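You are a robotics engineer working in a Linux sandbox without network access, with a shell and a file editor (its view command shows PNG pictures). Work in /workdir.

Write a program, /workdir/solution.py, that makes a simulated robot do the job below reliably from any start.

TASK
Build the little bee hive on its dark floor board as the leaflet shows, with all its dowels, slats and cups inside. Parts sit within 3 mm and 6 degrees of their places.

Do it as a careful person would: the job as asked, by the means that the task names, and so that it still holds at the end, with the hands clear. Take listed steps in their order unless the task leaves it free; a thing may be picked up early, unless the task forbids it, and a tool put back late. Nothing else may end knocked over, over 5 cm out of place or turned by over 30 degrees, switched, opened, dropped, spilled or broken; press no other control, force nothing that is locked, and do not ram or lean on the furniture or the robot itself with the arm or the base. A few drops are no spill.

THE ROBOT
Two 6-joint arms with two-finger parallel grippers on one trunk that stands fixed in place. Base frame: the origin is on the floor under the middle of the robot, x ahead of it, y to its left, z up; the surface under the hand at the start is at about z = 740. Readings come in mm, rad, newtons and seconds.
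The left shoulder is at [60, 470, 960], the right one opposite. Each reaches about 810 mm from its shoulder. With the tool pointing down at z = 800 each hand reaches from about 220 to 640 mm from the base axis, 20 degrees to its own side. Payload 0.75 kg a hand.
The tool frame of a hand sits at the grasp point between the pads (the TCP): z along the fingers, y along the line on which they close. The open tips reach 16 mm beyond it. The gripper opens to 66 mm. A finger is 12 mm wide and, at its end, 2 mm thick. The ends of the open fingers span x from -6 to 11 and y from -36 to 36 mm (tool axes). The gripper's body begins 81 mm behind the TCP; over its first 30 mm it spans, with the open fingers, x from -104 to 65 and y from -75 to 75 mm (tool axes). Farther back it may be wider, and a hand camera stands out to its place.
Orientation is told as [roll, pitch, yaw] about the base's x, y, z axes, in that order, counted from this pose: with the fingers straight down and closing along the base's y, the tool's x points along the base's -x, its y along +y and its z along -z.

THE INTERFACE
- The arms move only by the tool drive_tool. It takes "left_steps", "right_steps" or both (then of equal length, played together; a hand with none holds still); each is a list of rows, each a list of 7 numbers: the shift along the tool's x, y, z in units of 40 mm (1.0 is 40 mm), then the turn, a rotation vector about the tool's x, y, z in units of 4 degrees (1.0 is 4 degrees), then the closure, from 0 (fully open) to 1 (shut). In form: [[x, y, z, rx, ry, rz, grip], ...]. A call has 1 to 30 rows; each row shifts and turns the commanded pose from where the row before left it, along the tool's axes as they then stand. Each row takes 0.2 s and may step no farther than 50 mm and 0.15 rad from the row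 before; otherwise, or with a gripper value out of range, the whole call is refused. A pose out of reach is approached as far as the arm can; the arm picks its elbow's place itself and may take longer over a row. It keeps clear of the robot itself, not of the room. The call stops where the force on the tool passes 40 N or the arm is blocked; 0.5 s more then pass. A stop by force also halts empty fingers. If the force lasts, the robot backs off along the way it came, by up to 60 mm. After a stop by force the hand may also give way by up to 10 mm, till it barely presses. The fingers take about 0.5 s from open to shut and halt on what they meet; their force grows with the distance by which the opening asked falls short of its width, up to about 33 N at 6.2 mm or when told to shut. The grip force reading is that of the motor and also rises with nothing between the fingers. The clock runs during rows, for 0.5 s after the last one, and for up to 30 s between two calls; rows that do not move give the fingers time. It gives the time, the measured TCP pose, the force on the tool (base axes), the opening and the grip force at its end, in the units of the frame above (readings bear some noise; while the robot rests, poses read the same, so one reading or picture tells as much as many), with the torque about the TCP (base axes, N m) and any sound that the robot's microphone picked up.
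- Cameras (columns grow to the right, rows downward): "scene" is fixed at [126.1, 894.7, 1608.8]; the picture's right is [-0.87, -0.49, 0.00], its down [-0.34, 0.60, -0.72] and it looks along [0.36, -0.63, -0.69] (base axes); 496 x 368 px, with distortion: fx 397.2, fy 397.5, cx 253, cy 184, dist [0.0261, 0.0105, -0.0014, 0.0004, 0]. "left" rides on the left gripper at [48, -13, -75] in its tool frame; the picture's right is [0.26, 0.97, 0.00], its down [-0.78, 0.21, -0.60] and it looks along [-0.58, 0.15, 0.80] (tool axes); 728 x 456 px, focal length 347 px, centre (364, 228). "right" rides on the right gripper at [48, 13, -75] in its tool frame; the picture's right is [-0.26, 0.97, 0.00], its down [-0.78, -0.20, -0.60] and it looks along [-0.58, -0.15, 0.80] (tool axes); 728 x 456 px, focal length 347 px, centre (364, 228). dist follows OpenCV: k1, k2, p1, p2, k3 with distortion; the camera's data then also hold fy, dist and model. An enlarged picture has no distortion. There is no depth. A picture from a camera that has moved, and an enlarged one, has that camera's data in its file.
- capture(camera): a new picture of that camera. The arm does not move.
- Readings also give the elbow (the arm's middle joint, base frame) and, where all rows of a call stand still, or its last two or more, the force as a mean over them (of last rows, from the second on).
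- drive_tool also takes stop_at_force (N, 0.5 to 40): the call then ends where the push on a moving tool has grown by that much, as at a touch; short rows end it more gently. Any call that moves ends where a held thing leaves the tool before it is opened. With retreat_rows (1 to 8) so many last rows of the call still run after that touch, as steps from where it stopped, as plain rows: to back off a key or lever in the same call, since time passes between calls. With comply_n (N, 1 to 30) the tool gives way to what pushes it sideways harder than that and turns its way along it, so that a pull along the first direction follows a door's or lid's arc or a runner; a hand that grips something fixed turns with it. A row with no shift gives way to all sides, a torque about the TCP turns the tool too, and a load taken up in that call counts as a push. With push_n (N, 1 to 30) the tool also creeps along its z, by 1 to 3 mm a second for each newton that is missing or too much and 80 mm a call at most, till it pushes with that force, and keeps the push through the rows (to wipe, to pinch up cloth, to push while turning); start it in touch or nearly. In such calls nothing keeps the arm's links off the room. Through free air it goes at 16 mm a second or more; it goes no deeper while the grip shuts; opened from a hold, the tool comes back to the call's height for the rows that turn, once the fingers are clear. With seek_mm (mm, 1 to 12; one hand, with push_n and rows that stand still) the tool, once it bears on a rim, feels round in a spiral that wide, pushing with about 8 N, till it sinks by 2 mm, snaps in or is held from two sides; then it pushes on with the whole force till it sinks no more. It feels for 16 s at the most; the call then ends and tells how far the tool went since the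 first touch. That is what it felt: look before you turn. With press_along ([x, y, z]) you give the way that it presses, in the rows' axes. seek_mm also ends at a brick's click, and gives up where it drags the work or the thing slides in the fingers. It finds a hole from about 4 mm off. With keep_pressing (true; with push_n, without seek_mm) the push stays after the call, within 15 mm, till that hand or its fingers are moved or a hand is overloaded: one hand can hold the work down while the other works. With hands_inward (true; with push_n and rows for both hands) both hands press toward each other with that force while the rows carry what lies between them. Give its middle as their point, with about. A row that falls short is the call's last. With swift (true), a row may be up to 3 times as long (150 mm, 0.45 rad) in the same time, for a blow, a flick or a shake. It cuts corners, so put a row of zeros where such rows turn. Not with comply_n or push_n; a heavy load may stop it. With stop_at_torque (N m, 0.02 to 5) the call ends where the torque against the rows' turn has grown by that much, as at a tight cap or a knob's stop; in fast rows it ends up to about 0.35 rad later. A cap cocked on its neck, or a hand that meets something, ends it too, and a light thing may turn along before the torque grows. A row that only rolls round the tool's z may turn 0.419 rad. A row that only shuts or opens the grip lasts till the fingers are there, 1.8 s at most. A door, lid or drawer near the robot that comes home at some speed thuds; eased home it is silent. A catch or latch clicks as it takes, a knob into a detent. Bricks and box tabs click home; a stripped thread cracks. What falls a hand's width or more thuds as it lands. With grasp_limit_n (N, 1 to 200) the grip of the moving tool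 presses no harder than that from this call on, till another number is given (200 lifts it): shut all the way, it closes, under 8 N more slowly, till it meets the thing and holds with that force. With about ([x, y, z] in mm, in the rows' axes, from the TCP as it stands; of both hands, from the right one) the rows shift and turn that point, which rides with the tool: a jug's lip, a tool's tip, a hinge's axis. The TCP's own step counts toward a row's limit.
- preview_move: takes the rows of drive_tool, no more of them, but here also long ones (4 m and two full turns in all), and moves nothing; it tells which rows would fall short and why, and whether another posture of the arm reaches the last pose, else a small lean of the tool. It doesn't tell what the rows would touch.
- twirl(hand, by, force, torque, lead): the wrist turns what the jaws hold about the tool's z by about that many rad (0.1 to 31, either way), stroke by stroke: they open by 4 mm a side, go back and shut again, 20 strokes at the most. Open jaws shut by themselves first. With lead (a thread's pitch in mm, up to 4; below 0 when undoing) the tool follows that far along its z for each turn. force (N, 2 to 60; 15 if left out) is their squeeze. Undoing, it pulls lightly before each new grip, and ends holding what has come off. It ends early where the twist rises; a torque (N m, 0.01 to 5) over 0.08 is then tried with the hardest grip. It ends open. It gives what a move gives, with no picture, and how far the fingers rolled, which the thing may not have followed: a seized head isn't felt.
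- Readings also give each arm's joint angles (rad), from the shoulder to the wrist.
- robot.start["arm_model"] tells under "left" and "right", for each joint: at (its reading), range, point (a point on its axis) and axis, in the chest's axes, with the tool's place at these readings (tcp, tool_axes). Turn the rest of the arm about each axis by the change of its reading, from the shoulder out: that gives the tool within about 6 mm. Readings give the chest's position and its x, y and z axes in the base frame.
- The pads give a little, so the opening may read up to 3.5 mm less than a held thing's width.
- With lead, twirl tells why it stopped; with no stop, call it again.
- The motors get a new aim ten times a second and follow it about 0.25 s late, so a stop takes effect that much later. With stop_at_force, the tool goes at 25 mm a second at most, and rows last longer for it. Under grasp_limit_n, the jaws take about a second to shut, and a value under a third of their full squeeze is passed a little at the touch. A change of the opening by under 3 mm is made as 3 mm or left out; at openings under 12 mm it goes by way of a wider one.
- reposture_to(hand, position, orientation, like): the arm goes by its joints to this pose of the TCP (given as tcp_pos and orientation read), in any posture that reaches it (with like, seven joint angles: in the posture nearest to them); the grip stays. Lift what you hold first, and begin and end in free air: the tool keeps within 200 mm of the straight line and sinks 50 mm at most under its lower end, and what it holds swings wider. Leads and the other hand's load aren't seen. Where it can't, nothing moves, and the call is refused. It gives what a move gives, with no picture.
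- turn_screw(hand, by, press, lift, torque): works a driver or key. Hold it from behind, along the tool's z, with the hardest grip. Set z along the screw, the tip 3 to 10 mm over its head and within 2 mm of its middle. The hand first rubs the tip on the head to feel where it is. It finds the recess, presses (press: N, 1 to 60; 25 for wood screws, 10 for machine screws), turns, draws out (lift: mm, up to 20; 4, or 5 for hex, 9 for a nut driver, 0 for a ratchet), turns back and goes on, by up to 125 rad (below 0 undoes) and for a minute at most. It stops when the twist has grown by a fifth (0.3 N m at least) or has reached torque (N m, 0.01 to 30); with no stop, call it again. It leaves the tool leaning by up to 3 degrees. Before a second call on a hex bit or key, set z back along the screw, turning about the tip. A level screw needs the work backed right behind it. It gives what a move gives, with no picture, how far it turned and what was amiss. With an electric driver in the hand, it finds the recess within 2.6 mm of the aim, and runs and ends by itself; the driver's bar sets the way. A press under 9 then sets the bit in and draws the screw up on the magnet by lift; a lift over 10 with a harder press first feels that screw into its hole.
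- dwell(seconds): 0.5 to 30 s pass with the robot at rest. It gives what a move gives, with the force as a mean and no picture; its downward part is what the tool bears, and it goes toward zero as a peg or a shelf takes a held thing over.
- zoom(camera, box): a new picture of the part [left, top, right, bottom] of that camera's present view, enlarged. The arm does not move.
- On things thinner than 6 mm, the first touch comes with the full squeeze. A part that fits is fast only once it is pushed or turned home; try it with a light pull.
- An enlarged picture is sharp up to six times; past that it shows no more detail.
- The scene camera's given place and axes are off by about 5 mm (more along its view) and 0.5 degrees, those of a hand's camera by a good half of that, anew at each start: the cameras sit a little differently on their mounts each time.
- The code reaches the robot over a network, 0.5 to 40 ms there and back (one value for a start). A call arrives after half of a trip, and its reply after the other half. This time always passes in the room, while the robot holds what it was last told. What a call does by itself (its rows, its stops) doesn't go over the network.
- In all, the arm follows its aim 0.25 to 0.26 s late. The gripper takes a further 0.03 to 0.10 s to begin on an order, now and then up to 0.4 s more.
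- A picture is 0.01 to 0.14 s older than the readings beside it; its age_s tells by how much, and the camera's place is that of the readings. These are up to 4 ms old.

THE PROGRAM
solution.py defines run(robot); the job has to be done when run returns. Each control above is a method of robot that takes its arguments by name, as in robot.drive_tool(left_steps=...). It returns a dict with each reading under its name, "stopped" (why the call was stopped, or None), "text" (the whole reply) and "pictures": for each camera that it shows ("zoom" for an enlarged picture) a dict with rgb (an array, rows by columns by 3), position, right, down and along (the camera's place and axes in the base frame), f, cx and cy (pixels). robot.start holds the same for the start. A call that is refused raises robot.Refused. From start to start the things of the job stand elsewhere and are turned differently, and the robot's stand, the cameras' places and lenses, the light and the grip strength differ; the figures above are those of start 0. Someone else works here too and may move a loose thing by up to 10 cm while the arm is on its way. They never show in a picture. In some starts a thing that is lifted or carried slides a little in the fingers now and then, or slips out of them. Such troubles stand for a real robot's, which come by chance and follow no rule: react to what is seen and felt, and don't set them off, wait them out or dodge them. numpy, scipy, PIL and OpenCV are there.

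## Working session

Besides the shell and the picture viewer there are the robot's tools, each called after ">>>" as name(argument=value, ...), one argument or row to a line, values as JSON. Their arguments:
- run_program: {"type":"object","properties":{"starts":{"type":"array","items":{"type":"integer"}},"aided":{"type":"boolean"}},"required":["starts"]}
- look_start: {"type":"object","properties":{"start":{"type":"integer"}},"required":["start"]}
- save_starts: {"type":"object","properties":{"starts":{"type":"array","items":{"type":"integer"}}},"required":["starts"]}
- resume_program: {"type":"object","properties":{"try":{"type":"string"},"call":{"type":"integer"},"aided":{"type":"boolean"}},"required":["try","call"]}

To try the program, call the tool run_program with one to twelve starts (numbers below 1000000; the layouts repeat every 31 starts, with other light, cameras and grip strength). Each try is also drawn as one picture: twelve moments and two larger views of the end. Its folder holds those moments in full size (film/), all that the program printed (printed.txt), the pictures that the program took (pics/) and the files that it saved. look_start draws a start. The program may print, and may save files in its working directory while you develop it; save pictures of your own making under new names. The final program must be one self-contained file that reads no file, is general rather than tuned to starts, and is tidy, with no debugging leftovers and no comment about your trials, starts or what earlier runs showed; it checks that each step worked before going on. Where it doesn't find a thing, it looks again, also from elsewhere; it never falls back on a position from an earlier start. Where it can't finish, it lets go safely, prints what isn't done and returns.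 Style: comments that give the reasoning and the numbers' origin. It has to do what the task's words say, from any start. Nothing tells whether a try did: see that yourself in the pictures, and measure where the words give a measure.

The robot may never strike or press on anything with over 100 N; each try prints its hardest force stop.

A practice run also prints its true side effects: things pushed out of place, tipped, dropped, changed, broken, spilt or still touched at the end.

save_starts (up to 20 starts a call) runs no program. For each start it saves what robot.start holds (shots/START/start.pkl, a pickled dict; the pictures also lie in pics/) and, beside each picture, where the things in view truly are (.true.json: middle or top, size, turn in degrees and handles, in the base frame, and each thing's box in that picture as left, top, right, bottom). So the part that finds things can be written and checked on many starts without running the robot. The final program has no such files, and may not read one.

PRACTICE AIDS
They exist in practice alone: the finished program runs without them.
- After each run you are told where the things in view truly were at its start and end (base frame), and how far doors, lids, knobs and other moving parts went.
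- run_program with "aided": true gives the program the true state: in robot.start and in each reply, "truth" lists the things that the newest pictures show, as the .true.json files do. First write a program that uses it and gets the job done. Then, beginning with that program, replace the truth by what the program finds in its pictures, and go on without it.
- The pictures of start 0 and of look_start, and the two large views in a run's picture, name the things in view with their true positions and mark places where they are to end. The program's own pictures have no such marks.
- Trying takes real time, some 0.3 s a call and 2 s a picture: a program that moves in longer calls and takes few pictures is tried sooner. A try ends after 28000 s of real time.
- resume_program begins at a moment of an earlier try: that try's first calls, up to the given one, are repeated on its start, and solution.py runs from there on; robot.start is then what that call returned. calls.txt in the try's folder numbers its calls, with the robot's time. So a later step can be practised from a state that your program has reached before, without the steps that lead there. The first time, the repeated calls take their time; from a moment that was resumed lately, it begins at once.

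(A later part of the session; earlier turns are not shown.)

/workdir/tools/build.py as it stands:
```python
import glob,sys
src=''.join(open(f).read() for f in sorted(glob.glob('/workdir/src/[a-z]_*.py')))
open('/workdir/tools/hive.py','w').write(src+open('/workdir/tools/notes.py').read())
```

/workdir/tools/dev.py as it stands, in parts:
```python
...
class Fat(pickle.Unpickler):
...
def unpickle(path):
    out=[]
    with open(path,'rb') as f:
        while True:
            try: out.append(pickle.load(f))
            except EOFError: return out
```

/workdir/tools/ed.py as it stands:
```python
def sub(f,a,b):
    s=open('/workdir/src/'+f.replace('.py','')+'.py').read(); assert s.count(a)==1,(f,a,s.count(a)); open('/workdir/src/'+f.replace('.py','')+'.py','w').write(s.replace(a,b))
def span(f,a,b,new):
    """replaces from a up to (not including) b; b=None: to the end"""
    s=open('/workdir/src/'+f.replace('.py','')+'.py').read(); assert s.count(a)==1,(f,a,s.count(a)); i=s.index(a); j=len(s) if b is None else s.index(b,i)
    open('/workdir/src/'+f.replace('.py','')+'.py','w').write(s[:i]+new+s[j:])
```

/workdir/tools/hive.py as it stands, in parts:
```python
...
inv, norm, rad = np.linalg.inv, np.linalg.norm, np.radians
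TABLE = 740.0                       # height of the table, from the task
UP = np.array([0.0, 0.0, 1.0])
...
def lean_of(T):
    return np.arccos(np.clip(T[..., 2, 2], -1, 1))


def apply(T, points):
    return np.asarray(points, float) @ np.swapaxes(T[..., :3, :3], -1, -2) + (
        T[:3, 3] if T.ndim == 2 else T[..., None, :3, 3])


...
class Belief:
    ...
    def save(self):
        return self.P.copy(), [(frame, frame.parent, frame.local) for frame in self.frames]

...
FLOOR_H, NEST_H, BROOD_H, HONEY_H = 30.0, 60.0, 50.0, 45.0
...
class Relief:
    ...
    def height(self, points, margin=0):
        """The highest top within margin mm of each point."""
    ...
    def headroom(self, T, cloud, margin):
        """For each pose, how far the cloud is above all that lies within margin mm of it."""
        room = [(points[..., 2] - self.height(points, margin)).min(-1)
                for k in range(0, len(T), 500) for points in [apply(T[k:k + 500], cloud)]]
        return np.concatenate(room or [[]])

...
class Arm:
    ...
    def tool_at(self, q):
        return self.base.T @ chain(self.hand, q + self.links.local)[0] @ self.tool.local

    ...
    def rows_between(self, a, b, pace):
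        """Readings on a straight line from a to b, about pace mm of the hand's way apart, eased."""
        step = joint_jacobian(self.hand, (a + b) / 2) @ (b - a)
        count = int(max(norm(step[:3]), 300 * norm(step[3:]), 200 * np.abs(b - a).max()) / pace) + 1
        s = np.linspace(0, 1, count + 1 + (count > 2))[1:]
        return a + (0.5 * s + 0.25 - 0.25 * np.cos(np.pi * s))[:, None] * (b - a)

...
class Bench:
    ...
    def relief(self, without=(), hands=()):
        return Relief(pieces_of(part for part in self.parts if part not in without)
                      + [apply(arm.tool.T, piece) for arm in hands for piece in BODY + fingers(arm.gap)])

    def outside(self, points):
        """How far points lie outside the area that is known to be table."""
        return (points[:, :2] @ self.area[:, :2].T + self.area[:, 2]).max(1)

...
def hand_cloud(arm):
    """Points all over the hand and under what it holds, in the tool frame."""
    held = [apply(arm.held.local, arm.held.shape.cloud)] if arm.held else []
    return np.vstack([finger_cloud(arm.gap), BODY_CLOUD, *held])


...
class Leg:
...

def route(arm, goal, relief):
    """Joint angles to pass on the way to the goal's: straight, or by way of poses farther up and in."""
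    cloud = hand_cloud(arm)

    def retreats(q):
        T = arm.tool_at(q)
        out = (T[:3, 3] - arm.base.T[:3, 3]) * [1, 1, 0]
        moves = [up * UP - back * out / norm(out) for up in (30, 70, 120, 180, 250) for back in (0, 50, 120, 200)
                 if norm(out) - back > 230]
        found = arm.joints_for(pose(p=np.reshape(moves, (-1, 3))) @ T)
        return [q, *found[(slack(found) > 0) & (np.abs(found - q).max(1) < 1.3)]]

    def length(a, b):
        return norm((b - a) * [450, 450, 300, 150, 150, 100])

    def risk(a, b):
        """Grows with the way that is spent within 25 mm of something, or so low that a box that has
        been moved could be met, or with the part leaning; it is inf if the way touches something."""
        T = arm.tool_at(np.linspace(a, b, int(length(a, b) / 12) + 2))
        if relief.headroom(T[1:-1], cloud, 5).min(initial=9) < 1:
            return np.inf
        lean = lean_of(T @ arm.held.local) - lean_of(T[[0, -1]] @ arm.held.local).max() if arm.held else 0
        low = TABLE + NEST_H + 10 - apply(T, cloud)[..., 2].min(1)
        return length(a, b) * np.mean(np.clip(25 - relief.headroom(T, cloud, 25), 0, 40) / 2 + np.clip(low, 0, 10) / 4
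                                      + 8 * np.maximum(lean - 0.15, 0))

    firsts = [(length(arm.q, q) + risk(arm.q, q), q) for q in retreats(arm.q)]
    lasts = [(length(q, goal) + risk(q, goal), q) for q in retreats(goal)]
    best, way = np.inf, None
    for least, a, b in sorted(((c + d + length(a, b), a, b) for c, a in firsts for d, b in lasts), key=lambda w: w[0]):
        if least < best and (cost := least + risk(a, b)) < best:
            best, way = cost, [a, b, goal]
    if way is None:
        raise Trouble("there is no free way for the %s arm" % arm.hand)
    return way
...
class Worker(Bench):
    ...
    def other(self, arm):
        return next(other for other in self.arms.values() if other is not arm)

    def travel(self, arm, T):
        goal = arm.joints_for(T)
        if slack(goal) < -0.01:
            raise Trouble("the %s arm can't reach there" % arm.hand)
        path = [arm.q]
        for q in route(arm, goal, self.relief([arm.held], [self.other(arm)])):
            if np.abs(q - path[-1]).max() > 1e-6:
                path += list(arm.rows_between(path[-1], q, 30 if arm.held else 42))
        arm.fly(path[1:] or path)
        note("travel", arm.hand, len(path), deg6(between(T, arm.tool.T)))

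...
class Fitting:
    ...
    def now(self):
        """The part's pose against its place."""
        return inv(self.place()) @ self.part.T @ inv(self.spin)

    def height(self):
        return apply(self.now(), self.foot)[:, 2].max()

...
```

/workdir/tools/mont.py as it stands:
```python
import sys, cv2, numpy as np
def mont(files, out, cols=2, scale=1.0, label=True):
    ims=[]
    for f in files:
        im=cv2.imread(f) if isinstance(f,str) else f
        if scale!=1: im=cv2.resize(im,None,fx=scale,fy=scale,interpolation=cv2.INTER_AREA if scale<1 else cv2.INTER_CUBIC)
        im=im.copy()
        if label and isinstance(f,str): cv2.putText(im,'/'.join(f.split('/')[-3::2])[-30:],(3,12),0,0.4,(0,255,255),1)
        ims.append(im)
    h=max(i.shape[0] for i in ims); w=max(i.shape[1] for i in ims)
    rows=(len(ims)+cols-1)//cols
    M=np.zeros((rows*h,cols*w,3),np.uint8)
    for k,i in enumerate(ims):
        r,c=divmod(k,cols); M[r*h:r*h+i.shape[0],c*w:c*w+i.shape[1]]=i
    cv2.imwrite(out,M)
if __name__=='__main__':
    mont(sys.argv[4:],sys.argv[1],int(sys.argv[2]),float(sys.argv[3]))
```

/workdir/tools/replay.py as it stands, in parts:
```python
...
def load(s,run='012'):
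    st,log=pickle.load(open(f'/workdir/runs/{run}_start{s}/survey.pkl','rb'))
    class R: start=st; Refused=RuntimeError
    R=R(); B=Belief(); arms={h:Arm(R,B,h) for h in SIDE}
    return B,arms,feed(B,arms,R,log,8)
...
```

View /workdir/view/a.png

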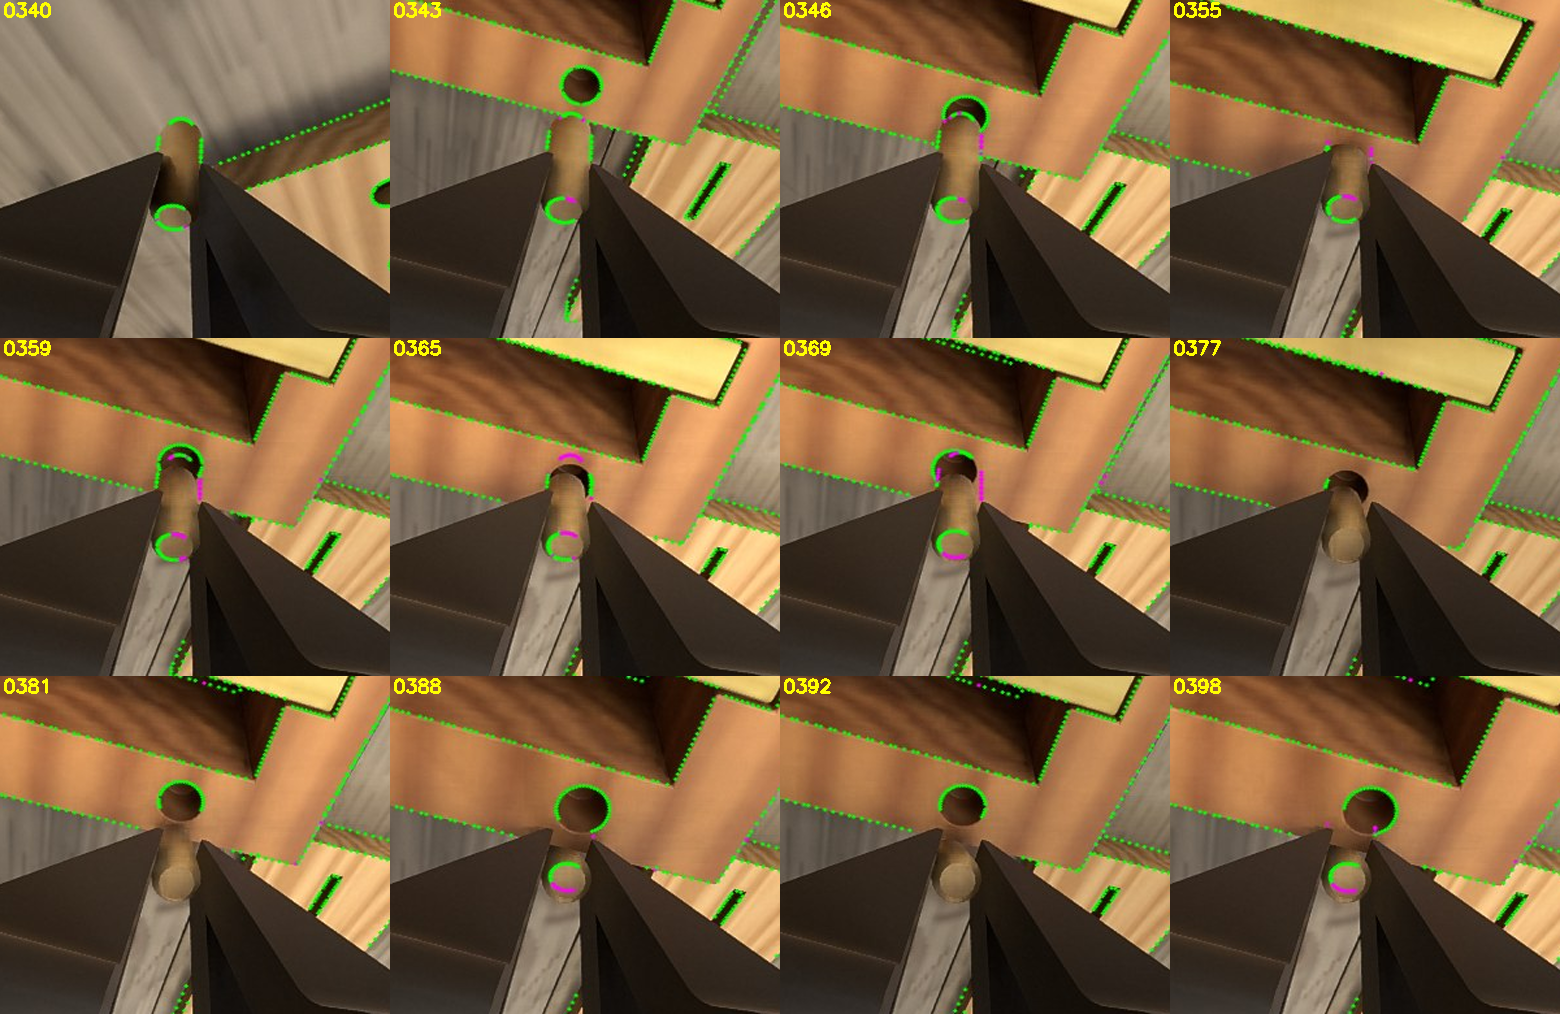

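```bash
cd /workdir && sed -n 404,490p runs/046_start323/log.txt | grep -v "travel\|near\|slid\|move\|swept" | cut -c1-170 | head -70; cat /tmp/att2.py | head -40
```

```text
334  set [-0.4  0.8 -1.5  0.1 -0.1 -0.0] [0.2 0.9 3.5]
337 PUT AT [486.6 205.1 740.0]
337 CHECKPOINT step 6 t=510 cpu=43
337 LEG dowel right True tilt 20 [304.0  63.5 740.0] [456.1 -55.1 817.1]
342   see take_hold ne77/131 br71/109 fl93/94 tr90/171 pl86/99 cu91/125 bu94/36 do66/36 do79/37 do79/34 do54/77
342   refit dowel 56/77
346   see take_hold ne86/26 br74/115 fl84/57 tr93/192 cu89/180 bu104/39 do76/32 do71/42 do65/38 do73/113
346  down [ 0.0  1.4  0.7  0.3 -0.2 -0.2] [-0.1 -0.1  1.9]
347  gap 8.5 [-0.7  2.2  0.7  0.5 -0.1 -0.1]
349   see pick ne79/89 br69/36 fl92/91 tr83/31 cu89/154 do68/39 do73/74
349 CHECKPOINT picked t=533 cpu=44
351   see run ne91/371 fl90/28 sl21/61 sl79/119 sl90/12 pl64/20 cu73/69 do84/74
351  ways [30.0]
354   see attempt ne91/331 fl96/28 sl15/35 sl74/112 sl88/7 cu79/66 do81/72
354  rim [-0.5  0.2  0.6  0.3  0.2 -0.1] F [1.9 0.1 4.7] h 13.0
356  in [-0.7 -1.6  6.0 -0.4  0.1 -0.0] F [1.6 1.2 0.5] h 6.0
358   see attempt ne91/344 fl89/29 sl18/7 sl76/96 sl82/7 cu77/43 do83/36
358  home [-0.4 -0.5  0.4  0.6  0.4  0.0] F [-3.0 -4.0  6.1] h 0.4
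364   see check ne66/425 ho97/91 fl86/110 tr78/122 sl28/47 sl86/55 sl81/41 pl67/103
364   refit dowel 74/56
364  as left 0.74 [ 0.7  0.4 -0.1 -3.5 -0.4 -0.0] F [0.9 0.4 1.5] h 0.2
364   refit dowel 71/54
364  as seated 0.71 support 11 [ 0.2  0.1  0.0 -1.4  0.0 -0.0] F [0.9 0.4 1.5] h 0.1
364 CHECKPOINT step 7 t=552 cpu=44
364 REVIEW slat
367   see check ne85/303 fl86/48 tr83/16 sl70/99 sl82/98 bu48/11
367   refit slat 60/64
367  as left 0.60 [  0.0  -1.5 -10.0   3.7   0.1  -0.2] F [-4.3 -2.1  0.7] h -9.5
367   refit slat 44/115
367  as seated 0.00 support 5 [-0.0 -0.0  0.0 -0.0  0.0 -0.0] F [-4.3 -2.1  0.7] h 0.0
367 LEG dowel left True tilt 10 [437.0 368.8 740.0] [459.6  84.6 817.0]
370   see take_hold br95/131 tr81/181 bu99/30 do81/61 do94/58
374   see take_hold br99/39 tr93/138 bu95/67 do80/106 do93/81
374  down [-2.0  1.0 -0.8  0.2  0.3 -0.2] [0.6 0.5 1.9]
375  gap 8.5 [-2.4  0.3 -0.9  0.4  0.4 -0.1]
377   see pick br95/123 tr90/194 bu106/35 do86/62 do90/26
377 CHECKPOINT picked t=572 cpu=45
380   see run ne89/432 li91/30 ho51/20 fl93/115 sl20/30 sl80/39 re80/61 pl71/149 do82/61
380  ways [30.0]
383   see attempt ne89/433 li91/16 ho60/25 fl93/125 sl27/10 sl75/31 re84/40 pl75/161 do82/63
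383  rim [ 0.8 -0.8  0.5  0.2 -0.2 -0.1] F [0.4 0.1 0.9] h 12.8
385  in [-0.8  0.1  8.9 -0.1  0.3  0.2] F [ 0.6 -1.1  0.8] h 8.9
387   see attempt ne89/417 li97/10 ho61/26 fl91/133 sl67/24 re86/31 pl75/172 do86/33
387  home [ 0.4 -0.3  1.7  2.1  2.3 -0.6] F [-1.3  1.1  5.8] h 2.0
393   see check ne81/445 fl92/131 sl86/61 sl97/53 re78/20 pl87/83 do77/30
393   refit dowel 86/54
393  as left 0.86 [ 0.8  0.3 -0.2  1.9  0.3  0.0] F [ 1.3 -0.9  1.4] h -0.0
393   refit dowel 82/55
393  as seated 0.82 support 17 [ 0.5  0.3 -0.1  0.5  0.3  0.0] F [ 1.3 -0.9  1.4] h -0.0
393 CHECKPOINT step 8 t=596 cpu=46
396   see inspect ne84/421 li97/176 ho83/97 fl88/173 tr92/212 sl14/36 sl96/45 sl89/42 re93/23 pl83/106 cu96/37 do71/35
399   see inspect ne90/309 ho86/88 fl88/142 tr93/24 sl31/56 sl97/65 sl90/83 re75/11 pl92/17 cu83/37 do87/38 do88/25
403   see inspect ne76/363 ho94/111 fl86/153 tr90/68 sl63/34 sl79/55 sl90/55 re91/8 pl71/75 do75/25 do58/38
406   see inspect ne84/412 li93/34 ho69/81 fl94/138 tr94/57 sl13/35 sl91/40 sl97/38 re83/102 pl75/115 cu95/24 do60/35 do70/26
406 MISFIT [-1.3  0.4 -0.1]
406 REVIEW slat
409   see check ne85/287 fl88/43 tr89/9 sl72/91 sl82/97 bu95/8 do65/37
import sys,glob,re,numpy as np,collections
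rows=[]
num=lambda s:[float(x) for x in re.findall(r'-?\d+\.\d',s)]
for f in sorted(glob.glob('/workdir/runs/0[345]*/log.txt')):
    run=f.split('/')[-2]
    if int(run[:3]) not in list(map(int,sys.argv[2].split(','))) or run=='036_start25': continue
    kind=None
    for l in open(f):
        w=l.split()
        if len(w)<2: continue
        if w[1]=='LEG': kind,hand,tilt=w[2],w[3][0],w[6]; n=0
        if kind not in sys.argv[1].split(','): continue
        if w[1]=='in': zin=num(l); st=[]
        if w[1]=='stirred': st.append(num(l)[2])
        if w[1]=='home':
            h=num(l); n+=1; T=np.radians(h[3:5])
            hd=[h[2]+45*T[1]+y*T[0] for y in(70,-70)]
            rows.append((zin[2],hand,tilt,kind,run,w[0],n,st,h[-1],np.round(hd,1),zin[:2],zin[5]))
ok=lambda r:r[8]<5
print(len(rows),'failed',sum(not ok(r) for r in rows))
for lo in np.arange(4,19,1):
    v=[r for r in rows if lo<=r[0]<lo+1 or (lo==4 and r[0]<4)]
    if v: print(lo,len(v),'failed',sum(not ok(r) for r in v),'stirred',sum(bool(r[7]) for r in v))
for r in sorted(rows,key=lambda r:r[0]):
    if not ok(r): print(*r)
```

```bash
cd /workdir && cat > /tmp/natt.py <<'EOF'
import glob,collections
C=collections.defaultdict(collections.Counter)
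for f in sorted(glob.glob('/workdir/runs/0[34]*/log.txt')):
    run=f.split('/')[-2]
    if int(run[:3]) not in (33,36,38,40,41,43,46): continue
    kind=None;n=0;res=None
    def flush():
        if kind and n: C[kind][(n,res)]+=1
        if kind and (n>2 or res not in('ok',None)) and n: print(run,kind,n,res,at)
    for l in open(f):
        w=l.split()
        if len(w)<2: continue
        if w[1]=='LEG':
            flush(); kind=w[2] if w[4]=='True' else None; n=0; res='redo'; at=w[0]
        elif w[1]=='home': n+=1
        elif w[1]=='TROUBLE' and res=='redo': res='trouble'
        elif w[1]=='CHECKPOINT' and w[2]=='step' and res=='redo': res='ok'
    flush()
for k,c in C.items(): print(k,sorted(c.items()))
EOF
python3 /tmp/natt.py
```

```text
033_start36 slat 4 ok 253
033_start41 slat 4 ok 268
033_start41 slat 4 ok 350
033_start43 slat 3 ok 290
036_start23 slat 3 ok 267
036_start24 slat 5 trouble 249
036_start24 slat 3 ok 342
036_start25 brood 5 trouble 347
036_start25 brood 5 redo 421
036_start25 brood 1 redo 486
036_start25 brood 3 redo 517
036_start25 brood 3 redo 568
036_start25 brood 5 trouble 624
036_start25 brood 1 redo 696
036_start27 slat 3 ok 213
036_start28 nest 3 ok 121
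036_start29 nest 5 ok 132
040_start203 slat 5 trouble 284
040_start204 slat 3 ok 203
040_start209 slat 5 trouble 259
043_start320 slat 5 ok 286
043_start320 brood 1 trouble 535
046_start322 dowel 5 trouble 330
046_start323 nest 4 ok 127
046_start325 slat 3 ok 221
046_start328 slat 3 ok 245
046_start329 slat 4 ok 225
046_start330 slat 3 ok 193
046_start330 slat 3 ok 267
046_start333 slat 2 redo 256
046_start333 honey 3 ok 504
dowel [((1, 'ok'), 311), ((5, 'trouble'), 1)]
nest [((1, 'ok'), 45), ((2, 'ok'), 4), ((3, 'ok'), 1), ((4, 'ok'), 1), ((5, 'ok'), 1)]
plate [((1, 'ok'), 52)]
slat [((1, 'ok'), 121), ((2, 'ok'), 22), ((2, 'redo'), 1), ((3, 'ok'), 9), ((4, 'ok'), 4), ((5, 'ok'), 1), ((5, 'trouble'), 3)]
brood [((1, 'ok'), 47), ((1, 'redo'), 2), ((1, 'trouble'), 1), ((2, 'ok'), 5), ((3, 'redo'), 2), ((5, 'redo'), 1), ((5, 'trouble'), 2)]
honey [((1, 'ok'), 47), ((2, 'ok'), 3), ((3, 'ok'), 1)]
cup [((1, 'ok'), 100), ((2, 'ok'), 1)]
lid [((1, 'ok'), 49)]
bung [((1, 'ok'), 49)]
```

```bash
cd /workdir && cat tools/drop_dev.py; for r in 037 038 039; do for d in runs/${r}_*; do echo $d $(cat $d/printed.txt | head -2 | cut -c1-160); grep -c "DROP" $d/log.txt; done; done; for d in runs/036_start127 runs/033_start41 runs/029_start41 runs/043_start320 runs/040_start127 runs/041_start207 runs/040_start207; do echo $d $(head -2 $d/printed.txt | cut -c1-200); done
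```

```text
"""practice of the recovery: lets small parts fall on purpose, then has them found and stood up"""
import sys; sys.path.insert(0,'/workdir/tools')
from dev import *
import traceback
KINDS=['dowel','cup','bung','plate','dowel','dowel']
def told(R,kind,near):
    out=[]
    for hand in ('scene',):
        r=R.capture(camera=hand)
        for t in r.get('truth') or []:
            if KIND.get(t['name'])==kind and norm(np.array(t['centre'][:2])-near[:2])<170: out.append((t['centre'],t['yaw'],t['tilt'],t['foot_top_z']))
    return out
def run(robot):
    R=setup(robot); b=hv.Builder(R); rng=np.random.default_rng(startno())
    b.survey(); hv.checkpoint_note(b,STEPS); used=[]
    for kind in KINDS:
        R.limit=hv.CALLS[0]+400
        try:
            b.persist(lambda s:True,3); loose=[p for p in b.all(kind) if not p.toppled and p not in used]
            part=loose[rng.integers(len(loose))]
            spots,tight=free_spots(b,part,b.relief([part]))
            spots=spots[(tight==0)&((spots[:,:2,3]@b.area[:,:2].T+b.area[:,2]).max(1)<-95)&(norm(spots[:,:3,3]-part.T[:3,3],axis=1)<300)]
            leg=None
            for T in rng.permutation(spots)[:12]:
                try: leg=plan_leg(b,part,T,70,0); break
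                except Trouble: pass
            if leg is None: note('NO LEG',kind); continue
            b.pick(part,leg); arm=leg.arm
            lean=twist([0,0,0,*rad(rng.normal(0,14,2)),0]); z=rng.uniform(35,70)
            for T in (shift(z=z)@leg.end@lean,shift(z=z)@leg.end):
                T=T@inv(part.local)
                if slack(arm.joints_for(T))>0: break
            b.travel(arm,T); arm.set_grip(leg.how.width+12); arm.set_grip(0)
            note('DROPPED',kind,part.T[:3,3],told(R,kind,part.T[:3,3]))
            hv.save_note(b,'dropped',part)
            b.recover(); c0=hv.CALLS[0]
            b.persist(lambda s:not b.stand_up(s),8)
            note('RESULT',kind,part in b.parts,apply(part.T,part.shape.middle),'lean %.0f'%np.degrees(lean_of(part.T)),'calls',hv.CALLS[0]-c0,told(R,kind,part.T[:3,3]))
            used.append(part)
        except Exception:
            note('EXC',traceback.format_exc())
            try: R.limit+=100; b.recover()
            except Exception: break
    b.finish()
runs/037_start0
3
runs/037_start3
6
runs/037_start7
1
runs/037_start9
6
runs/038_start0
6
runs/038_start3
6
runs/038_start7
6
runs/038_start9
5
runs/039_start0
6
runs/039_start3
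6
runs/039_start7
6
runs/039_start9
6
runs/036_start127 Stopped, as no dowel can be found. Not done: dowel on the brood, dowel on the brood, honey on the brood, cup on the honey, cup on the honey, lid on the honey, bung on the lid, squaring up the stack.
runs/033_start41
runs/029_start41 Stopped, as something isn't where it was. Not done: honey on the brood, cup on the honey, cup on the honey, lid on the honey, bung on the lid, squaring up the stack.
runs/043_start320 The hive is built.
runs/040_start127 The hive is built.
runs/041_start207 nest box (543.0, 171.0, 800.0) -91.0 0 brood box (548.0, 172.0, 855.0) -90.0 0
runs/040_start207 The hive is built.
```

```bash
cd /workdir && sed -n 145,283p src/c_shapes.py; cat src/e_hunt.py
```

```text
        return hidden


FLOOR_H, NEST_H, BROOD_H, HONEY_H = 30.0, 60.0, 50.0, 45.0
HOLES, HOLE_R = [(-45, 70), (-45, -70)], 5.4        # for the dowels, alike on all three levels
NOTCHES = (36, 0, -36)                              # for the slats, in the nest box
CUP_SEATS, HONEY_FLOOR = [(-12, 27), (-12, -27)], 12.0
LID_PLUG, LID_TOP = 6.0, 22.0


def box_shape(height, colour, notches=()):
    """A frame, 160 mm square, of 20 mm walls."""
    s = Shape().wires(-80, 80, -80, 80, 0, height)
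    s.paint("wood", square(73, 73, height, 18)).paint("wood", square(88, 88, height, 22), weight=-0.6)
    for k in (-1, 1):
        s.bulk(60 * k, 80 * k, -80, 80, 0, height).bulk(-80, 80, 60 * k, 80 * k, 0, height)
        s.paint(colour, grid(80 * k, 80 * k, -66, 66, 12, height - 12, 40), (k, 0, 0), 0.5)
        s.paint(colour, grid(-66, 66, 80 * k, 80 * k, 12, height - 12, 40), (0, k, 0), 0.5)
    wall = [(60, 60)]
    for y in notches:
        wall += [(60, y + 6.5), (70.7, y + 6.5), (70.7, y - 6.5), (60, y - 6.5)]
    wall.append((60, -60))
    return s.outline([(k * x, k * y, height) for k in (1, -1) for x, y in wall])


def make_shapes():
    floor = Shape().block(-110, 95, -100, 100, 0, FLOOR_H)
    nest = box_shape(NEST_H, "blue", NOTCHES).rect(-60, 60, -60, 60, 0).circle((-80, 0, 21.6), 4.5, True, axis=0)
    brood = box_shape(BROOD_H, "yellow").rect(-60, 60, -60, 60, 0)
    for shape, top in ((floor, FLOOR_H), (nest, NEST_H), (brood, BROOD_H)):
        for x, y in HOLES:
            shape.circle((x, y, top), HOLE_R, mark=True)
    honey = box_shape(HONEY_H, "white").bulk(-60, 60, -60, 60, 0, HONEY_FLOOR)
    honey.rect(42.5, 52, -45, 45, HONEY_FLOOR, mark=True)
    for x, y in CUP_SEATS:
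        honey.circle((x, y, HONEY_FLOOR), 15, mark=True)
    lid = Shape().block(-80, 80, -80, 80, LID_PLUG, LID_TOP).bulk(-60, 60, -60, 60, 0, LID_PLUG)
    lid.circle((0, 0, LID_TOP), 7.5)
    tray = Shape().block(-40, 40, -90, 90, 0, 18).rect(-2.7, 2.7, -74.5, -34.5, 18, mark=True)
    rest = Shape()
    for k in (-1, 1):
        nest.block(-90, -86, k * 13.7, k * 26.3, 0, 30, mark=True).bulk(-86, -80, k * 20.5, k * 26.3, 0, 30)
        lid.block(k * 41.5, k * 58.5, -69.5, 69.5, LID_TOP, 39, mark=True)
        rest.block(k * 40, k * 50, -60, 60, 0, 12)
        for y in (-0.5, 35, 70.5):
            tray.circle((k * 20, y, 18), HOLE_R, mark=True)
    plate = Shape().block(-2.5, 2.5, -20, 20, 0, 50).bulk(-17.5, -2.5, -4, 4, 14, 22)
    plate.circle((-17.5, 0, 18), 5, mark=True, axis=0).circle((-2.5, 0, 18), 5, mark=True, axis=0)
    dowel = Shape().barrel(5, 3, 27).circle((0, 0, 30), 3.3).circle((0, 0, 0), 3.3)
    cup = Shape().barrel(14, 0, 26).circle((0, 0, 0), 14).circle((0, 0, 26), 14).circle((0, 0, 26), 12)
    bung = Shape().barrel(7, 0, 14).barrel(12, 15, 26).circle((0, 0, 0), 7)
    bung.circle((0, 0, 15), 11.8).circle((0, 0, 27), 11.3)
    dowel.may_lie(1, 90)
    cup.may_lie(1, 90, 180)
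    bung.may_lie(1, 90, 72, 180)            # the odd angles: propped on the bung's stem or the plate's tube
    plate.may_lie(1, 90, -41, -119)
    plate.may_lie(0, 90, -90)
    lid.clarity = bung.clarity = 0.85       # both are dark, with rounded edges
    slat = Shape().block(-70, 70, -6, 6, 0, 8)
    slat.marks, rest.marks = np.abs(slat.points[:, 0]) == 70, np.abs(rest.points[:, 1]) == 60
    leaflet = Shape().outline([(0, -212.5, 0), (0, 212.5, 0), (142, 212.5, 265), (142, -212.5, 265)])
    for x in range(0, 142, 8):
        leaflet.bulk(x, 200, -212, 212, x * 1.87, (x + 8) * 1.87)
    for colour, sides in (("green", (14, 32, -160, -122)), ("paper", (3, 3, -205, 205)),
                          ("paper", (136, 136, -205, 40)), ("paper", (10, 130, 208, 208))):
        leaflet.paint(colour, grid(*sides, 0, 0, 14) @ [[1, 0, 1.87], [0, 1, 0], [0, 0, 0]], (-0.88, 0, 0.47))
    for shape, colour, inside, beside in (
            (floor, "dark", grid(-102, 87, -92, 92, 30, 30, 32), square(112, 110, 15, 28) - [7.5, 0, 0]),
            (lid, "green", grid(-72, 72, -72, 72, 22, 22, 25), square(92, 92, 14, 24)),
            (tray, "pale", grid(-33, 33, -83, 83, 18, 18, 24), square(50, 100, 9, 20)),
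            (slat, "bamboo", grid(-65, 65, 0, 0, 7, 7, 10), square(80, 15, 4, 20)),
            (plate, "red", grid(0, 0, -15, 15, 6, 44, 10), square(0, 27, 25, 54)),
            (cup, "orange", np.vstack([ring(10, 10, 6), ring(10, 22, 6)]), ring(28, 13, 8)),
            (bung, "brown", np.vstack([ring(7, 18, 6), ring(7, 26, 6)]), ring(22, 20, 8)),
            (dowel, "pale", grid(0, 0, 0, 0, 5, 27, 4), ring(12, 20, 8))):
        shape.paint(colour, inside).paint(colour, beside, weight=-0.7)
    return dict(floor=floor, nest=nest, brood=brood, honey=honey, lid=lid, plate=plate, dowel=dowel, cup=cup,
                bung=bung, slat=slat, tray=tray, rest=rest, leaflet=leaflet)


SHAPES = make_shapes()


class Part(Frame):
    def __init__(self, belief, kind, parent, local, sigma):
        super().__init__(belief, parent, local, sigma)
        self.kind, self.shape = kind, SHAPES.get(kind)
        self.built = kind == "floor"    # belongs to the hive
        self.lost = False               # isn't where it is believed to be
        self.doubted = False            # is built in, but a picture has missed it there

    @property
    def toppled(self):
        return self.shape.topples and lean_of(self.T) > 0.4

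    @property
    def centre(self):
        """A frame in its middle, with the base's axes."""
        return pose(p=apply(self.T, self.shape.middle))


def pieces_of(parts):
    return [apply(T, piece) for part in parts for T in [part.T] for piece in part.shape.pieces]


class Relief:
    """How high things stand, as a map with a pixel to the mm.  The hand always comes from above,
    so where it clears this map it also clears all on its way down."""

    CORNER, SIZE = np.array([0, -900]), np.array([1150, 1950])
    STAND = grid(0, 186, -900, 1050, TABLE, 843, 2000)      # the robot's own, as preview_move tells of it

    def __init__(self, pieces):
        self.pieces, self.maps = sorted([self.STAND, *pieces], key=lambda piece: piece[:, 2].max()), {}

    def height(self, points, margin=0):
        """The highest top within margin mm of each point."""
        if margin not in self.maps:
            image = self.maps[margin] = np.full(self.SIZE[::-1], TABLE, np.float32)
            for piece in self.pieces:
                hull = cv2.convexHull(np.round(piece[:, :2] - self.CORNER).astype(np.int32))
                cv2.fillConvexPoly(image, hull, piece[:, 2].max())
                cv2.polylines(image, [hull], True, piece[:, 2].max(), max(2 * margin, 1))
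        ij = np.clip(points[..., :2] - self.CORNER + 0.5, 0, self.SIZE - 1).astype(np.int32)
        return self.maps[margin][ij[..., 1], ij[..., 0]]

    def headroom(self, T, cloud, margin):
        """For each pose, how far the cloud is above all that lies within margin mm of it."""
        room = [(points[..., 2] - self.height(points, margin)).min(-1)
                for k in range(0, len(T), 500) for points in [apply(T[k:k + 500], cloud)]]
        return np.concatenate(room or [[]])

    def settle(self, T, shape):
        """Where a part comes to rest if it falls at T: on the plane that holds its middle lowest."""
        heights = self.height(apply(on_table(T), shape.cloud), 1) - shape.cloud[:, 2]
        plane = np.c_[np.ones(len(heights)), shape.cloud[:, :2]]
        z, dx, dy = linprog([1, 0, 0], -plane, -heights, bounds=[(TABLE, None), (-0.5, 0.5), (-0.5, 0.5)]).x
        return upright(*T[:2, 3], z, yaw_of(T)) @ twist([0, 0, 0, np.arctan(dy), -np.arctan(dx), 0])


# ---------------------------------------------------------------------------------------------
# Finding: colours tell roughly where a part is, and its edges must then bear that out
# ---------------------------------------------------------------------------------------------

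def tint(rgb):
    red, green, blue = np.moveaxis(np.log(rgb + 3), -1, 0)
    return np.stack([red - green, blue - green, (red + green + blue) / 3], -1)


class Palette:
    """Tells how much places in a view look like a paint.  The known parts hide what is behind them."""

    def __init__(self, view, known, rng):
        self.view, self.back = view, inv(view.T)
        self.tops = np.zeros(view.robot.shape, np.uint16)       # the top of the known part in each pixel
        for piece in sorted(pieces_of(known), key=lambda piece: piece[:, 2].max()):
            uv, depth = view.project(apply(self.back, piece))
            if depth.min() > 20:
                cv2.fillConvexPoly(self.tops, cv2.convexHull(np.round(uv).astype(np.int32)), piece[:, 2].max() + 0.5)
        self.pixels = rng.uniform(0, view.size - 1, (20000, 2))
        self.pixels = self.pixels[view.free(self.pixels)]
        # The table is the commonest warm grey; measuring against it takes out the camera's cast.
        tints, self.table = tint(self.at(view.smooth, self.pixels)), np.array([0.13, -0.18, 0])
        for width in (0.12, 0.06, 0.04):
            grey = norm((tints - self.table)[:, :2], axis=1) < width
            if grey.sum() > 50:
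                self.table = np.r_[np.median(tints[grey, :2], 0), np.percentile(tints[grey, 2], 65)]

    def at(self, image, uv):
        ij = np.clip(uv + 0.5, 0, self.view.size - 1).astype(int)
        return image[ij[..., 1], ij[..., 0]]

    def likeness(self, paint, uv):
        mean, width = PAINTS[paint]
        rgb = self.at(self.view.smooth, uv)
        width = width * (1 + 1.5 * (rgb[:, [0, 2, 2]] > 250))       # a clipped colour tells less
        miss2 = (((tint(rgb) - self.table - mean) / width) ** 2).sum(-1)
        return 1 / (1 + (miss2 / 5) ** 2)

    def guesses(self, shape, stances, allowed, count, rng):
        """The best of many poses that put a point of the part's main colour on a pixel of it."""
        paint, points = shape.skin[0][:2]
        uv = self.pixels[self.likeness(paint, self.pixels) > 0.5]
        uv = rng.permutation(np.repeat(uv, 12, axis=0))[:2500]
        T = turn(2, rng.uniform(0, 2 * np.pi, len(uv))) @ rng.choice(stances, len(uv))
        point = apply(T, rng.choice(points, len(uv))[:, None])[:, 0]
        T[:, :2, 3] += (self.view.onto(uv, point[:, 2]) - point)[:, :2]
        T = T[allowed(T)]
        return T[np.argsort(-self.score(shape, T))[:count]]

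    def score(self, shape, T):
        """Up to about 1 for poses at which the colours fit, and 0 for those out of view."""
        C, total = self.back @ T, 0
        for paint, local, normal, weight in shape.skin:
            points, height = apply(C, local), T[:, 2, :3] @ local.T + T[:, 2, 3:]
            uv, depth = self.view.project(points)
            shown = self.view.free(uv) & (depth > 50) & (depth < 900) & (height > self.at(self.tops, uv))
            if normal:
                shown &= (points * (C[:, None, :3, :3] @ normal)).sum(-1) < -0.15 * depth
            like = np.zeros(shown.shape)
            like[shown] = self.likeness(paint, uv[shown]) - (0.3 if weight > 0 else 0)
            total = total + weight / 0.7 * like.mean(1)
        return total


def candidates(shape, stances, palettes, allowed, count, rng):
    """Up to count poses, apart from one another, at which the colours fit best, with their scores."""
    def score(T):
        return np.where(allowed(T), sum(p.score(shape, T) for p in palettes), -1)

    T = np.concatenate([p.guesses(shape, stances, allowed, 100 + 400 // len(palettes), rng) for p in palettes])
    size = np.ptp(np.vstack(shape.pieces)[:, :2], axis=0)
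    scores, found = score(T), []
    while len(found) < count and len(T) and scores.max() > 0.15:
        best = T[np.argmax(scores)]
        for step in (1, 0.6, 0.3, 0.15):
            x, y, yaw = step * rng.normal(0, 1, (3, 40)) * np.r_[0.06 * size + 2.5, 0.12][:, None]
            level = upright(*apply(best, shape.middle), yaw_of(best))
            near = level @ upright(x, y, 0, yaw) @ inv(level) @ best
            near[0] = best
            tried = score(near)
            best = near[np.argmax(tried)]
        found.append((tried.max(), best))
        keep = (np.abs(apply(inv(level) @ T, [shape.middle])[:, 0, :2]) > 0.3 * size + 12).any(1)
        keep[np.argmax(scores)] = False
        T, scores = T[keep], scores[keep]
    return sorted(found, key=lambda entry: -entry[0])
```

```bash
cd /workdir && python3 - <<'EOF'
import sys; sys.path.insert(0,'/workdir/tools')
from ed import sub, span
sub('j_job','''            astray, left = self.height() > 2.5 or norm(self.now()[:2, 3]) > 4.5, self.belief.save()
''','''            astray, left = not -5 < self.height() < 2.5 or norm(self.now()[:2, 3]) > 4.5, self.belief.save()
''')
EOF
python3 tools/build.py
cat > /tmp/carry.py <<'EOF'
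import sys,glob; sys.path.insert(0,'/workdir/tools')
from dev import *
# heights of carried parts from the logs of real runs
import collections
R=collections.defaultdict(list)
for d in sorted(glob.glob('/workdir/runs/046_*')):
    for f in sorted(glob.glob(d+'/ck/0*.pkl')):
        try: w,c,extra=Fat(open(f,'rb')).load()
        except Exception as e: continue
        if not extra: continue
        part,leg,parent,local=extra; arm=leg.arm
        try: mv=MV[d]
        except Exception:
            MV={d:unpickle(d+'/moves.pkl')}; mv=MV[d]
        m=[x for x in mv if x['call']>c[0]]
        if not m: continue
        m=m[0]; T=arm.tool_at(m['path'])@part.local; rel=w.relief([part])
        mid=apply(T,[part.shape.middle])[:,0]; bottom=apply(T,part.shape.cloud)[...,2].min(1)
        over=rel.headroom(T,part.shape.cloud,10); clutter=(bottom-TABLE-over>5)
        R[part.kind].append((len(T),bottom[:14].mean()-TABLE,bottom.max()-TABLE,bottom[-1]-TABLE,(w.outside(mid)>-50).mean(),(w.outside(mid)>0).mean(),clutter.mean(),np.degrees(lean_of(T)).max()))
for k,v in R.items():
    v=np.array(v); print(k,len(v),'rows,first14 h,max h,end h,near edge,off edge,clutter,lean'); np.set_printoptions(precision=2)
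    print('  mean',v.mean(0)); print('  max ',v.max(0)); print('  overshoot',np.sort(v[:,2]-v[:,3]).round()[-14:])
EOF
timeout 550 python3 /tmp/carry.py
```

```text
dowel 74 rows,first14 h,max h,end h,near edge,off edge,clutter,lean
  mean [ 25.41  96.27 164.17 109.90   0.04   0.00   0.59   8.11]
  max  [ 53.00 202.14 363.30 163.46   0.26   0.00   1.00  34.24]
  overshoot [ 70.00  70.00  70.00  70.00  70.00  70.00 120.00 120.00 120.00 120.00 120.00 180.00 180.00 250.00]
nest 12 rows,first14 h,max h,end h,near edge,off edge,clutter,lean
  mean [ 16.75  84.57 115.37  66.65   0.00   0.00   0.68   2.87]
  max  [ 27.00 120.51 186.70  66.71   0.00   0.00   1.00  13.31]
  overshoot [ 29.00  30.00  30.00  30.00  31.00  31.00  31.00  32.00  70.00  70.00  81.00 120.00]
plate 12 rows,first14 h,max h,end h,near edge,off edge,clutter,lean
  mean [ 30.67 115.83 169.34  79.88   0.08   0.00   0.54   4.51]
  max  [ 45.00 162.20 259.90  80.03   0.33   0.00   0.76  10.60]
  overshoot [ 70.00  70.00  70.00  70.00  70.00  71.00  72.00  74.00  77.00 120.00 131.00 180.00]
slat 51 rows,first14 h,max h,end h,near edge,off edge,clutter,lean
  mean [ 20.16 108.07 145.52  88.44   0.03   0.00   0.78   4.65]
  max  [ 51.00 194.11 290.17 110.40   0.38   0.00   1.00  30.71]
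  overshoot [ 70.00  70.00  70.00  70.00  70.00  70.00  70.00  70.00  70.00  84.00 120.00 120.00 120.00 180.00]
brood 13 rows,first14 h,max h,end h,near edge,off edge,clutter,lean
  mean [ 31.77 104.28 169.09 118.95   0.04   0.00   0.54   3.97]
  max  [ 46.00 124.70 246.73 126.84   0.28   0.00   0.74   9.08]
  overshoot [ 20.00  30.00  30.00  30.00  30.00  30.00  30.00  30.00  30.00  30.00 120.00 120.00 122.00]
honey 18 rows,first14 h,max h,end h,near edge,off edge,clutter,lean
  mean [ 22.39 147.88 218.10 126.16   0.07   0.00   0.48   3.44]
  max  [ 32.00 193.56 426.68 176.92   0.37   0.00   0.84  12.58]
  overshoot [ 30.00  31.00  32.00  32.00  70.00  70.00  71.00  71.00  97.00 180.00 180.00 180.00 250.00 251.00]
cup 36 rows,first14 h,max h,end h,near edge,off edge,clutter,lean
  mean [ 27.06 140.08 232.41 141.94   0.14   0.00   0.41   7.13]
  max  [ 57.00 197.13 377.44 197.48   1.00   0.00   0.79  33.71]
  overshoot [120.00 120.00 120.00 120.00 120.00 120.00 120.00 120.00 120.00 120.00 120.00 120.00 120.00 180.00]
lid 14 rows,first14 h,max h,end h,near edge,off edge,clutter,lean
  mean [ 33.36 141.00 272.18 166.56   0.09   0.00   0.44  12.11]
  max  [ 55.00 196.69 325.24 205.24   0.28   0.00   0.72  30.64]
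  overshoot [ 30.00  70.00  70.00  70.00  71.00  74.00 120.00 120.00 120.00 120.00 120.00 120.00 120.00 253.00]
bung 11 rows,first14 h,max h,end h,near edge,off edge,clutter,lean
  mean [ 28.55 132.30 294.31 220.82   0.01   0.00   0.45   9.35]
  max  [ 41.00 195.24 340.93 221.01   0.07   0.00   0.78  20.72]
  overshoot [ 58.00  70.00  70.00  70.00  70.00  70.00  70.00  70.00  70.00  70.00 120.00]
```

```bash
cd /workdir && python3 - <<'EOF'
import sys; sys.path.insert(0,'/workdir/tools')
from ed import sub, span
sub('h_plan','''def route(arm, goal, relief):''','''def route(bench, arm, goal, relief):''')
sub('h_plan','''        moves = [up * UP - back * out / norm(out) for up in (30, 70, 120, 180, 250) for back in (0, 50, 120, 200)
                 if norm(out) - back > 230]
''','''        moves = [up * UP - back * out / norm(out) for up in (20, 48, 80, 120, 180, 250)
                 for back in (-60, 0, 50, 120, 200) if norm(out) - back > 230]
''')
span('h_plan','''    def risk(a, b):''','''    firsts = [''','''    def burden(T):
        """A part is carried level, and no higher or nearer to the table's edge than need be."""
        middle = apply(T, [arm.held.shape.middle])[:, 0]
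        fall = apply(T, arm.held.shape.cloud)[..., 2].min(1) - TABLE
        return (8 * np.maximum(lean_of(T) - lean_of(T[[0, -1]]).max() - 0.15, 0) + np.maximum(fall - 80, 0) / 40
                + np.clip(bench.outside(middle) + 100, 0, 150) / 30)

    def risk(a, b):
        """Grows with the way that is spent within 25 mm of something, or so low that a box that has
        been moved could be met; it is inf if the way touches something."""
        T = arm.tool_at(np.linspace(a, b, int(length(a, b) / 12) + 2))
        if relief.headroom(T[1:-1], cloud, 5).min(initial=9) < 1:
            return np.inf
        low = TABLE + NEST_H + 10 - apply(T, cloud)[..., 2].min(1)
        return length(a, b) * np.mean(np.clip(25 - relief.headroom(T, cloud, 25), 0, 40) / 2 + np.clip(low, 0, 10) / 4
                                      + (burden(T @ arm.held.local) if arm.held else 0))

''')
sub('i_skills','route(arm, goal, self.relief','route(self, arm, goal, self.relief')
EOF
python3 tools/build.py
cat > /tmp/carry2.py <<'EOF'
import sys,glob; sys.path.insert(0,'/workdir/tools')
from dev import *
import collections, multiprocessing as mp
def one(d):
    out=[]; mv=unpickle(d+'/moves.pkl')
    for f in sorted(glob.glob(d+'/ck/0*.pkl')):
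        w,c,extra=Fat(open(f,'rb')).load()
        if not extra: continue
        part,leg,parent,local=extra; arm=leg.arm
        m=[x for x in mv if x['call']>c[0]]
        if not m: continue
        old=m[0]['path']; t=time.process_time()
        path=[arm.q]
        for q in route(w,arm,old[-1],w.relief([part],[w.other(arm)])):
            if np.abs(q-path[-1]).max()>1e-6: path+=list(arm.rows_between(path[-1],q,30))
        t=time.process_time()-t; row=[]
        for p in (old,np.array(path[1:])):
            TT=arm.tool_at(p); T=TT@part.local; rel=w.relief([part])
            mid=apply(T,[part.shape.middle])[:,0]; bottom=apply(T,part.shape.cloud)[...,2].min(1)
            over=rel.headroom(T,part.shape.cloud,10); clutter=(bottom-TABLE-over>5)
            room=rel.headroom(TT,hand_cloud(arm),15)[2:-2]
            row.append((len(T),bottom.mean()-TABLE,bottom.max()-TABLE,(w.outside(mid)>-80).mean(),clutter.mean(),np.degrees(lean_of(T)).max(),room.min(initial=99),t))
        out.append((part.kind,row))
    return out
if __name__=='__main__':
    R=collections.defaultdict(list)
    for o in mp.Pool(6).map(one,sorted(glob.glob('/workdir/runs/046_*'))):
        for k,r in o: R[k].append(r)
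    np.set_printoptions(precision=2)
    print('rows,mean h,max h,near edge,clutter,lean,room,cpu')
    for k,v in R.items():
        v=np.array(v); print(k,len(v))
        for j in (0,1): print('  mean',v[:,j].mean(0),' max h %.0f lean %.0f min room %.0f cpu %.1f'%(v[:,j,2].max(),v[:,j,5].max(),v[:,j,6].min(),v[:,j,7].max()))
EOF
nproc; timeout 550 python3 /tmp/carry2.py
```

```text
2
rows,mean h,max h,near edge,clutter,lean,room,cpu
dowel 74
  mean [ 25.41 116.27 164.17   0.13   0.59   8.11  46.13   0.24]  max h 363 lean 34 min room 25 cpu 0.8
  mean [ 24.11 101.78 136.43   0.07   0.62   8.23  34.26   0.24]  max h 243 lean 34 min room 14 cpu 0.8
nest 12
  mean [ 16.75  84.95 115.37   0.00   0.68   2.87  32.32   0.13]  max h 187 lean 13 min room 27 cpu 0.2
  mean [15.25 77.67 90.65  0.00  0.76  2.92 37.33  0.13]  max h 115 lean 13 min room 34 cpu 0.2
plate 12
  mean [ 30.67 125.26 169.34   0.18   0.54   4.51  27.89   0.21]  max h 260 lean 11 min room 20 cpu 0.4
  mean [ 27.83  98.89 127.88   0.07   0.64   4.57  30.92   0.21]  max h 128 lean 11 min room 20 cpu 0.4
slat 51
  mean [ 20.16 111.24 145.52   0.17   0.78   4.65  45.53   0.19]  max h 290 lean 31 min room 26 cpu 1.4
  mean [ 18.96 100.62 125.50   0.14   0.80   4.53  36.43   0.19]  max h 190 lean 34 min room 20 cpu 1.4
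brood 13
  mean [ 31.77 126.84 169.09   0.06   0.54   3.97  41.46   0.29]  max h 247 lean 9 min room 25 cpu 0.5
  mean [ 29.38 108.88 147.58   0.07   0.56   4.00  27.31   0.29]  max h 175 lean 9 min room 20 cpu 0.5
honey 18
  mean [ 22.39 158.22 218.10   0.09   0.48   3.44  38.60   0.31]  max h 427 lean 13 min room 24 cpu 0.7
  mean [ 20.06 139.84 182.52   0.09   0.49   3.38  33.92   0.31]  max h 257 lean 13 min room 14 cpu 0.7
cup 36
  mean [ 27.06 164.85 232.41   0.32   0.41   7.13  52.82   0.29]  max h 377 lean 34 min room 30 cpu 1.1
  mean [ 24.67 143.15 199.04   0.25   0.42   7.07  37.71   0.29]  max h 317 lean 34 min room 17 cpu 1.1
lid 14
  mean [ 33.36 183.90 272.18   0.24   0.44  12.11  49.00   0.70]  max h 325 lean 31 min room 33 cpu 1.1
  mean [ 30.79 164.19 255.48   0.21   0.46  12.93  31.34   0.70]  max h 325 lean 31 min room 9 cpu 1.1
bung 11
  mean [ 28.55 190.85 294.31   0.04   0.45   9.35  43.07   0.43]  max h 341 lean 21 min room 36 cpu 0.6
  mean [ 28.27 183.46 289.19   0.01   0.47   9.09  34.04   0.43]  max h 301 lean 21 min room 24 cpu 0.6
```

```bash
cd /workdir && python3 - <<'EOF'
import sys; sys.path.insert(0,'/workdir/tools')
from ed import sub, span
sub('h_plan','for up in (20, 48, 80, 120, 180, 250)','for up in (30, 50, 80, 120, 180, 250)')
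sub('h_plan','np.clip(25 - relief.headroom(T, cloud, 25), 0, 40) / 2 + np.clip(low, 0, 10) / 4','np.clip(25 - relief.headroom(T, cloud, 25), 0, 40) + np.clip(low, 0, 10) / 4')
EOF
python3 tools/build.py; sed -i 's/mp.Pool(6)/mp.Pool(2)/' /tmp/carry2.py; time timeout 550 python3 /tmp/carry2.py | grep -v "^rows" | awk 'NR%3!=2'
```

```text
dowel 74
  mean [ 24.53 104.71 143.69   0.08   0.63   8.20  39.79   0.25]  max h 213 lean 34 min room 23 cpu 0.9
nest 12
  mean [14.67 76.32 89.54  0.00  0.75  2.91 34.37  0.14]  max h 117 lean 13 min room 25 cpu 0.2
plate 12
  mean [ 27.42 100.32 129.23   0.10   0.63   4.55  33.82   0.20]  max h 130 lean 11 min room 20 cpu 0.4
slat 51
  mean [ 19.06 102.45 130.00   0.14   0.80   4.61  38.65   0.19]  max h 190 lean 34 min room 23 cpu 1.5
brood 13
  mean [ 30.15 113.29 155.87   0.07   0.57   4.00  33.61   0.33]  max h 157 lean 9 min room 22 cpu 0.6
honey 18
  mean [ 20.28 143.85 188.50   0.08   0.49   3.39  36.42   0.32]  max h 297 lean 13 min room 19 cpu 0.7
cup 36
  mean [ 25.39 147.48 206.18   0.24   0.44   7.04  42.58   0.29]  max h 317 lean 34 min room 22 cpu 1.1
lid 14
  mean [ 31.07 166.86 260.05   0.21   0.45  12.62  36.21   0.72]  max h 325 lean 31 min room 19 cpu 1.1
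bung 11
  mean [ 28.27 184.36 289.91   0.01   0.47   9.09  34.88   0.44]  max h 301 lean 21 min room 24 cpu 0.7
real	0m39.511s
user	1m11.783s
sys	0m1.758s
```

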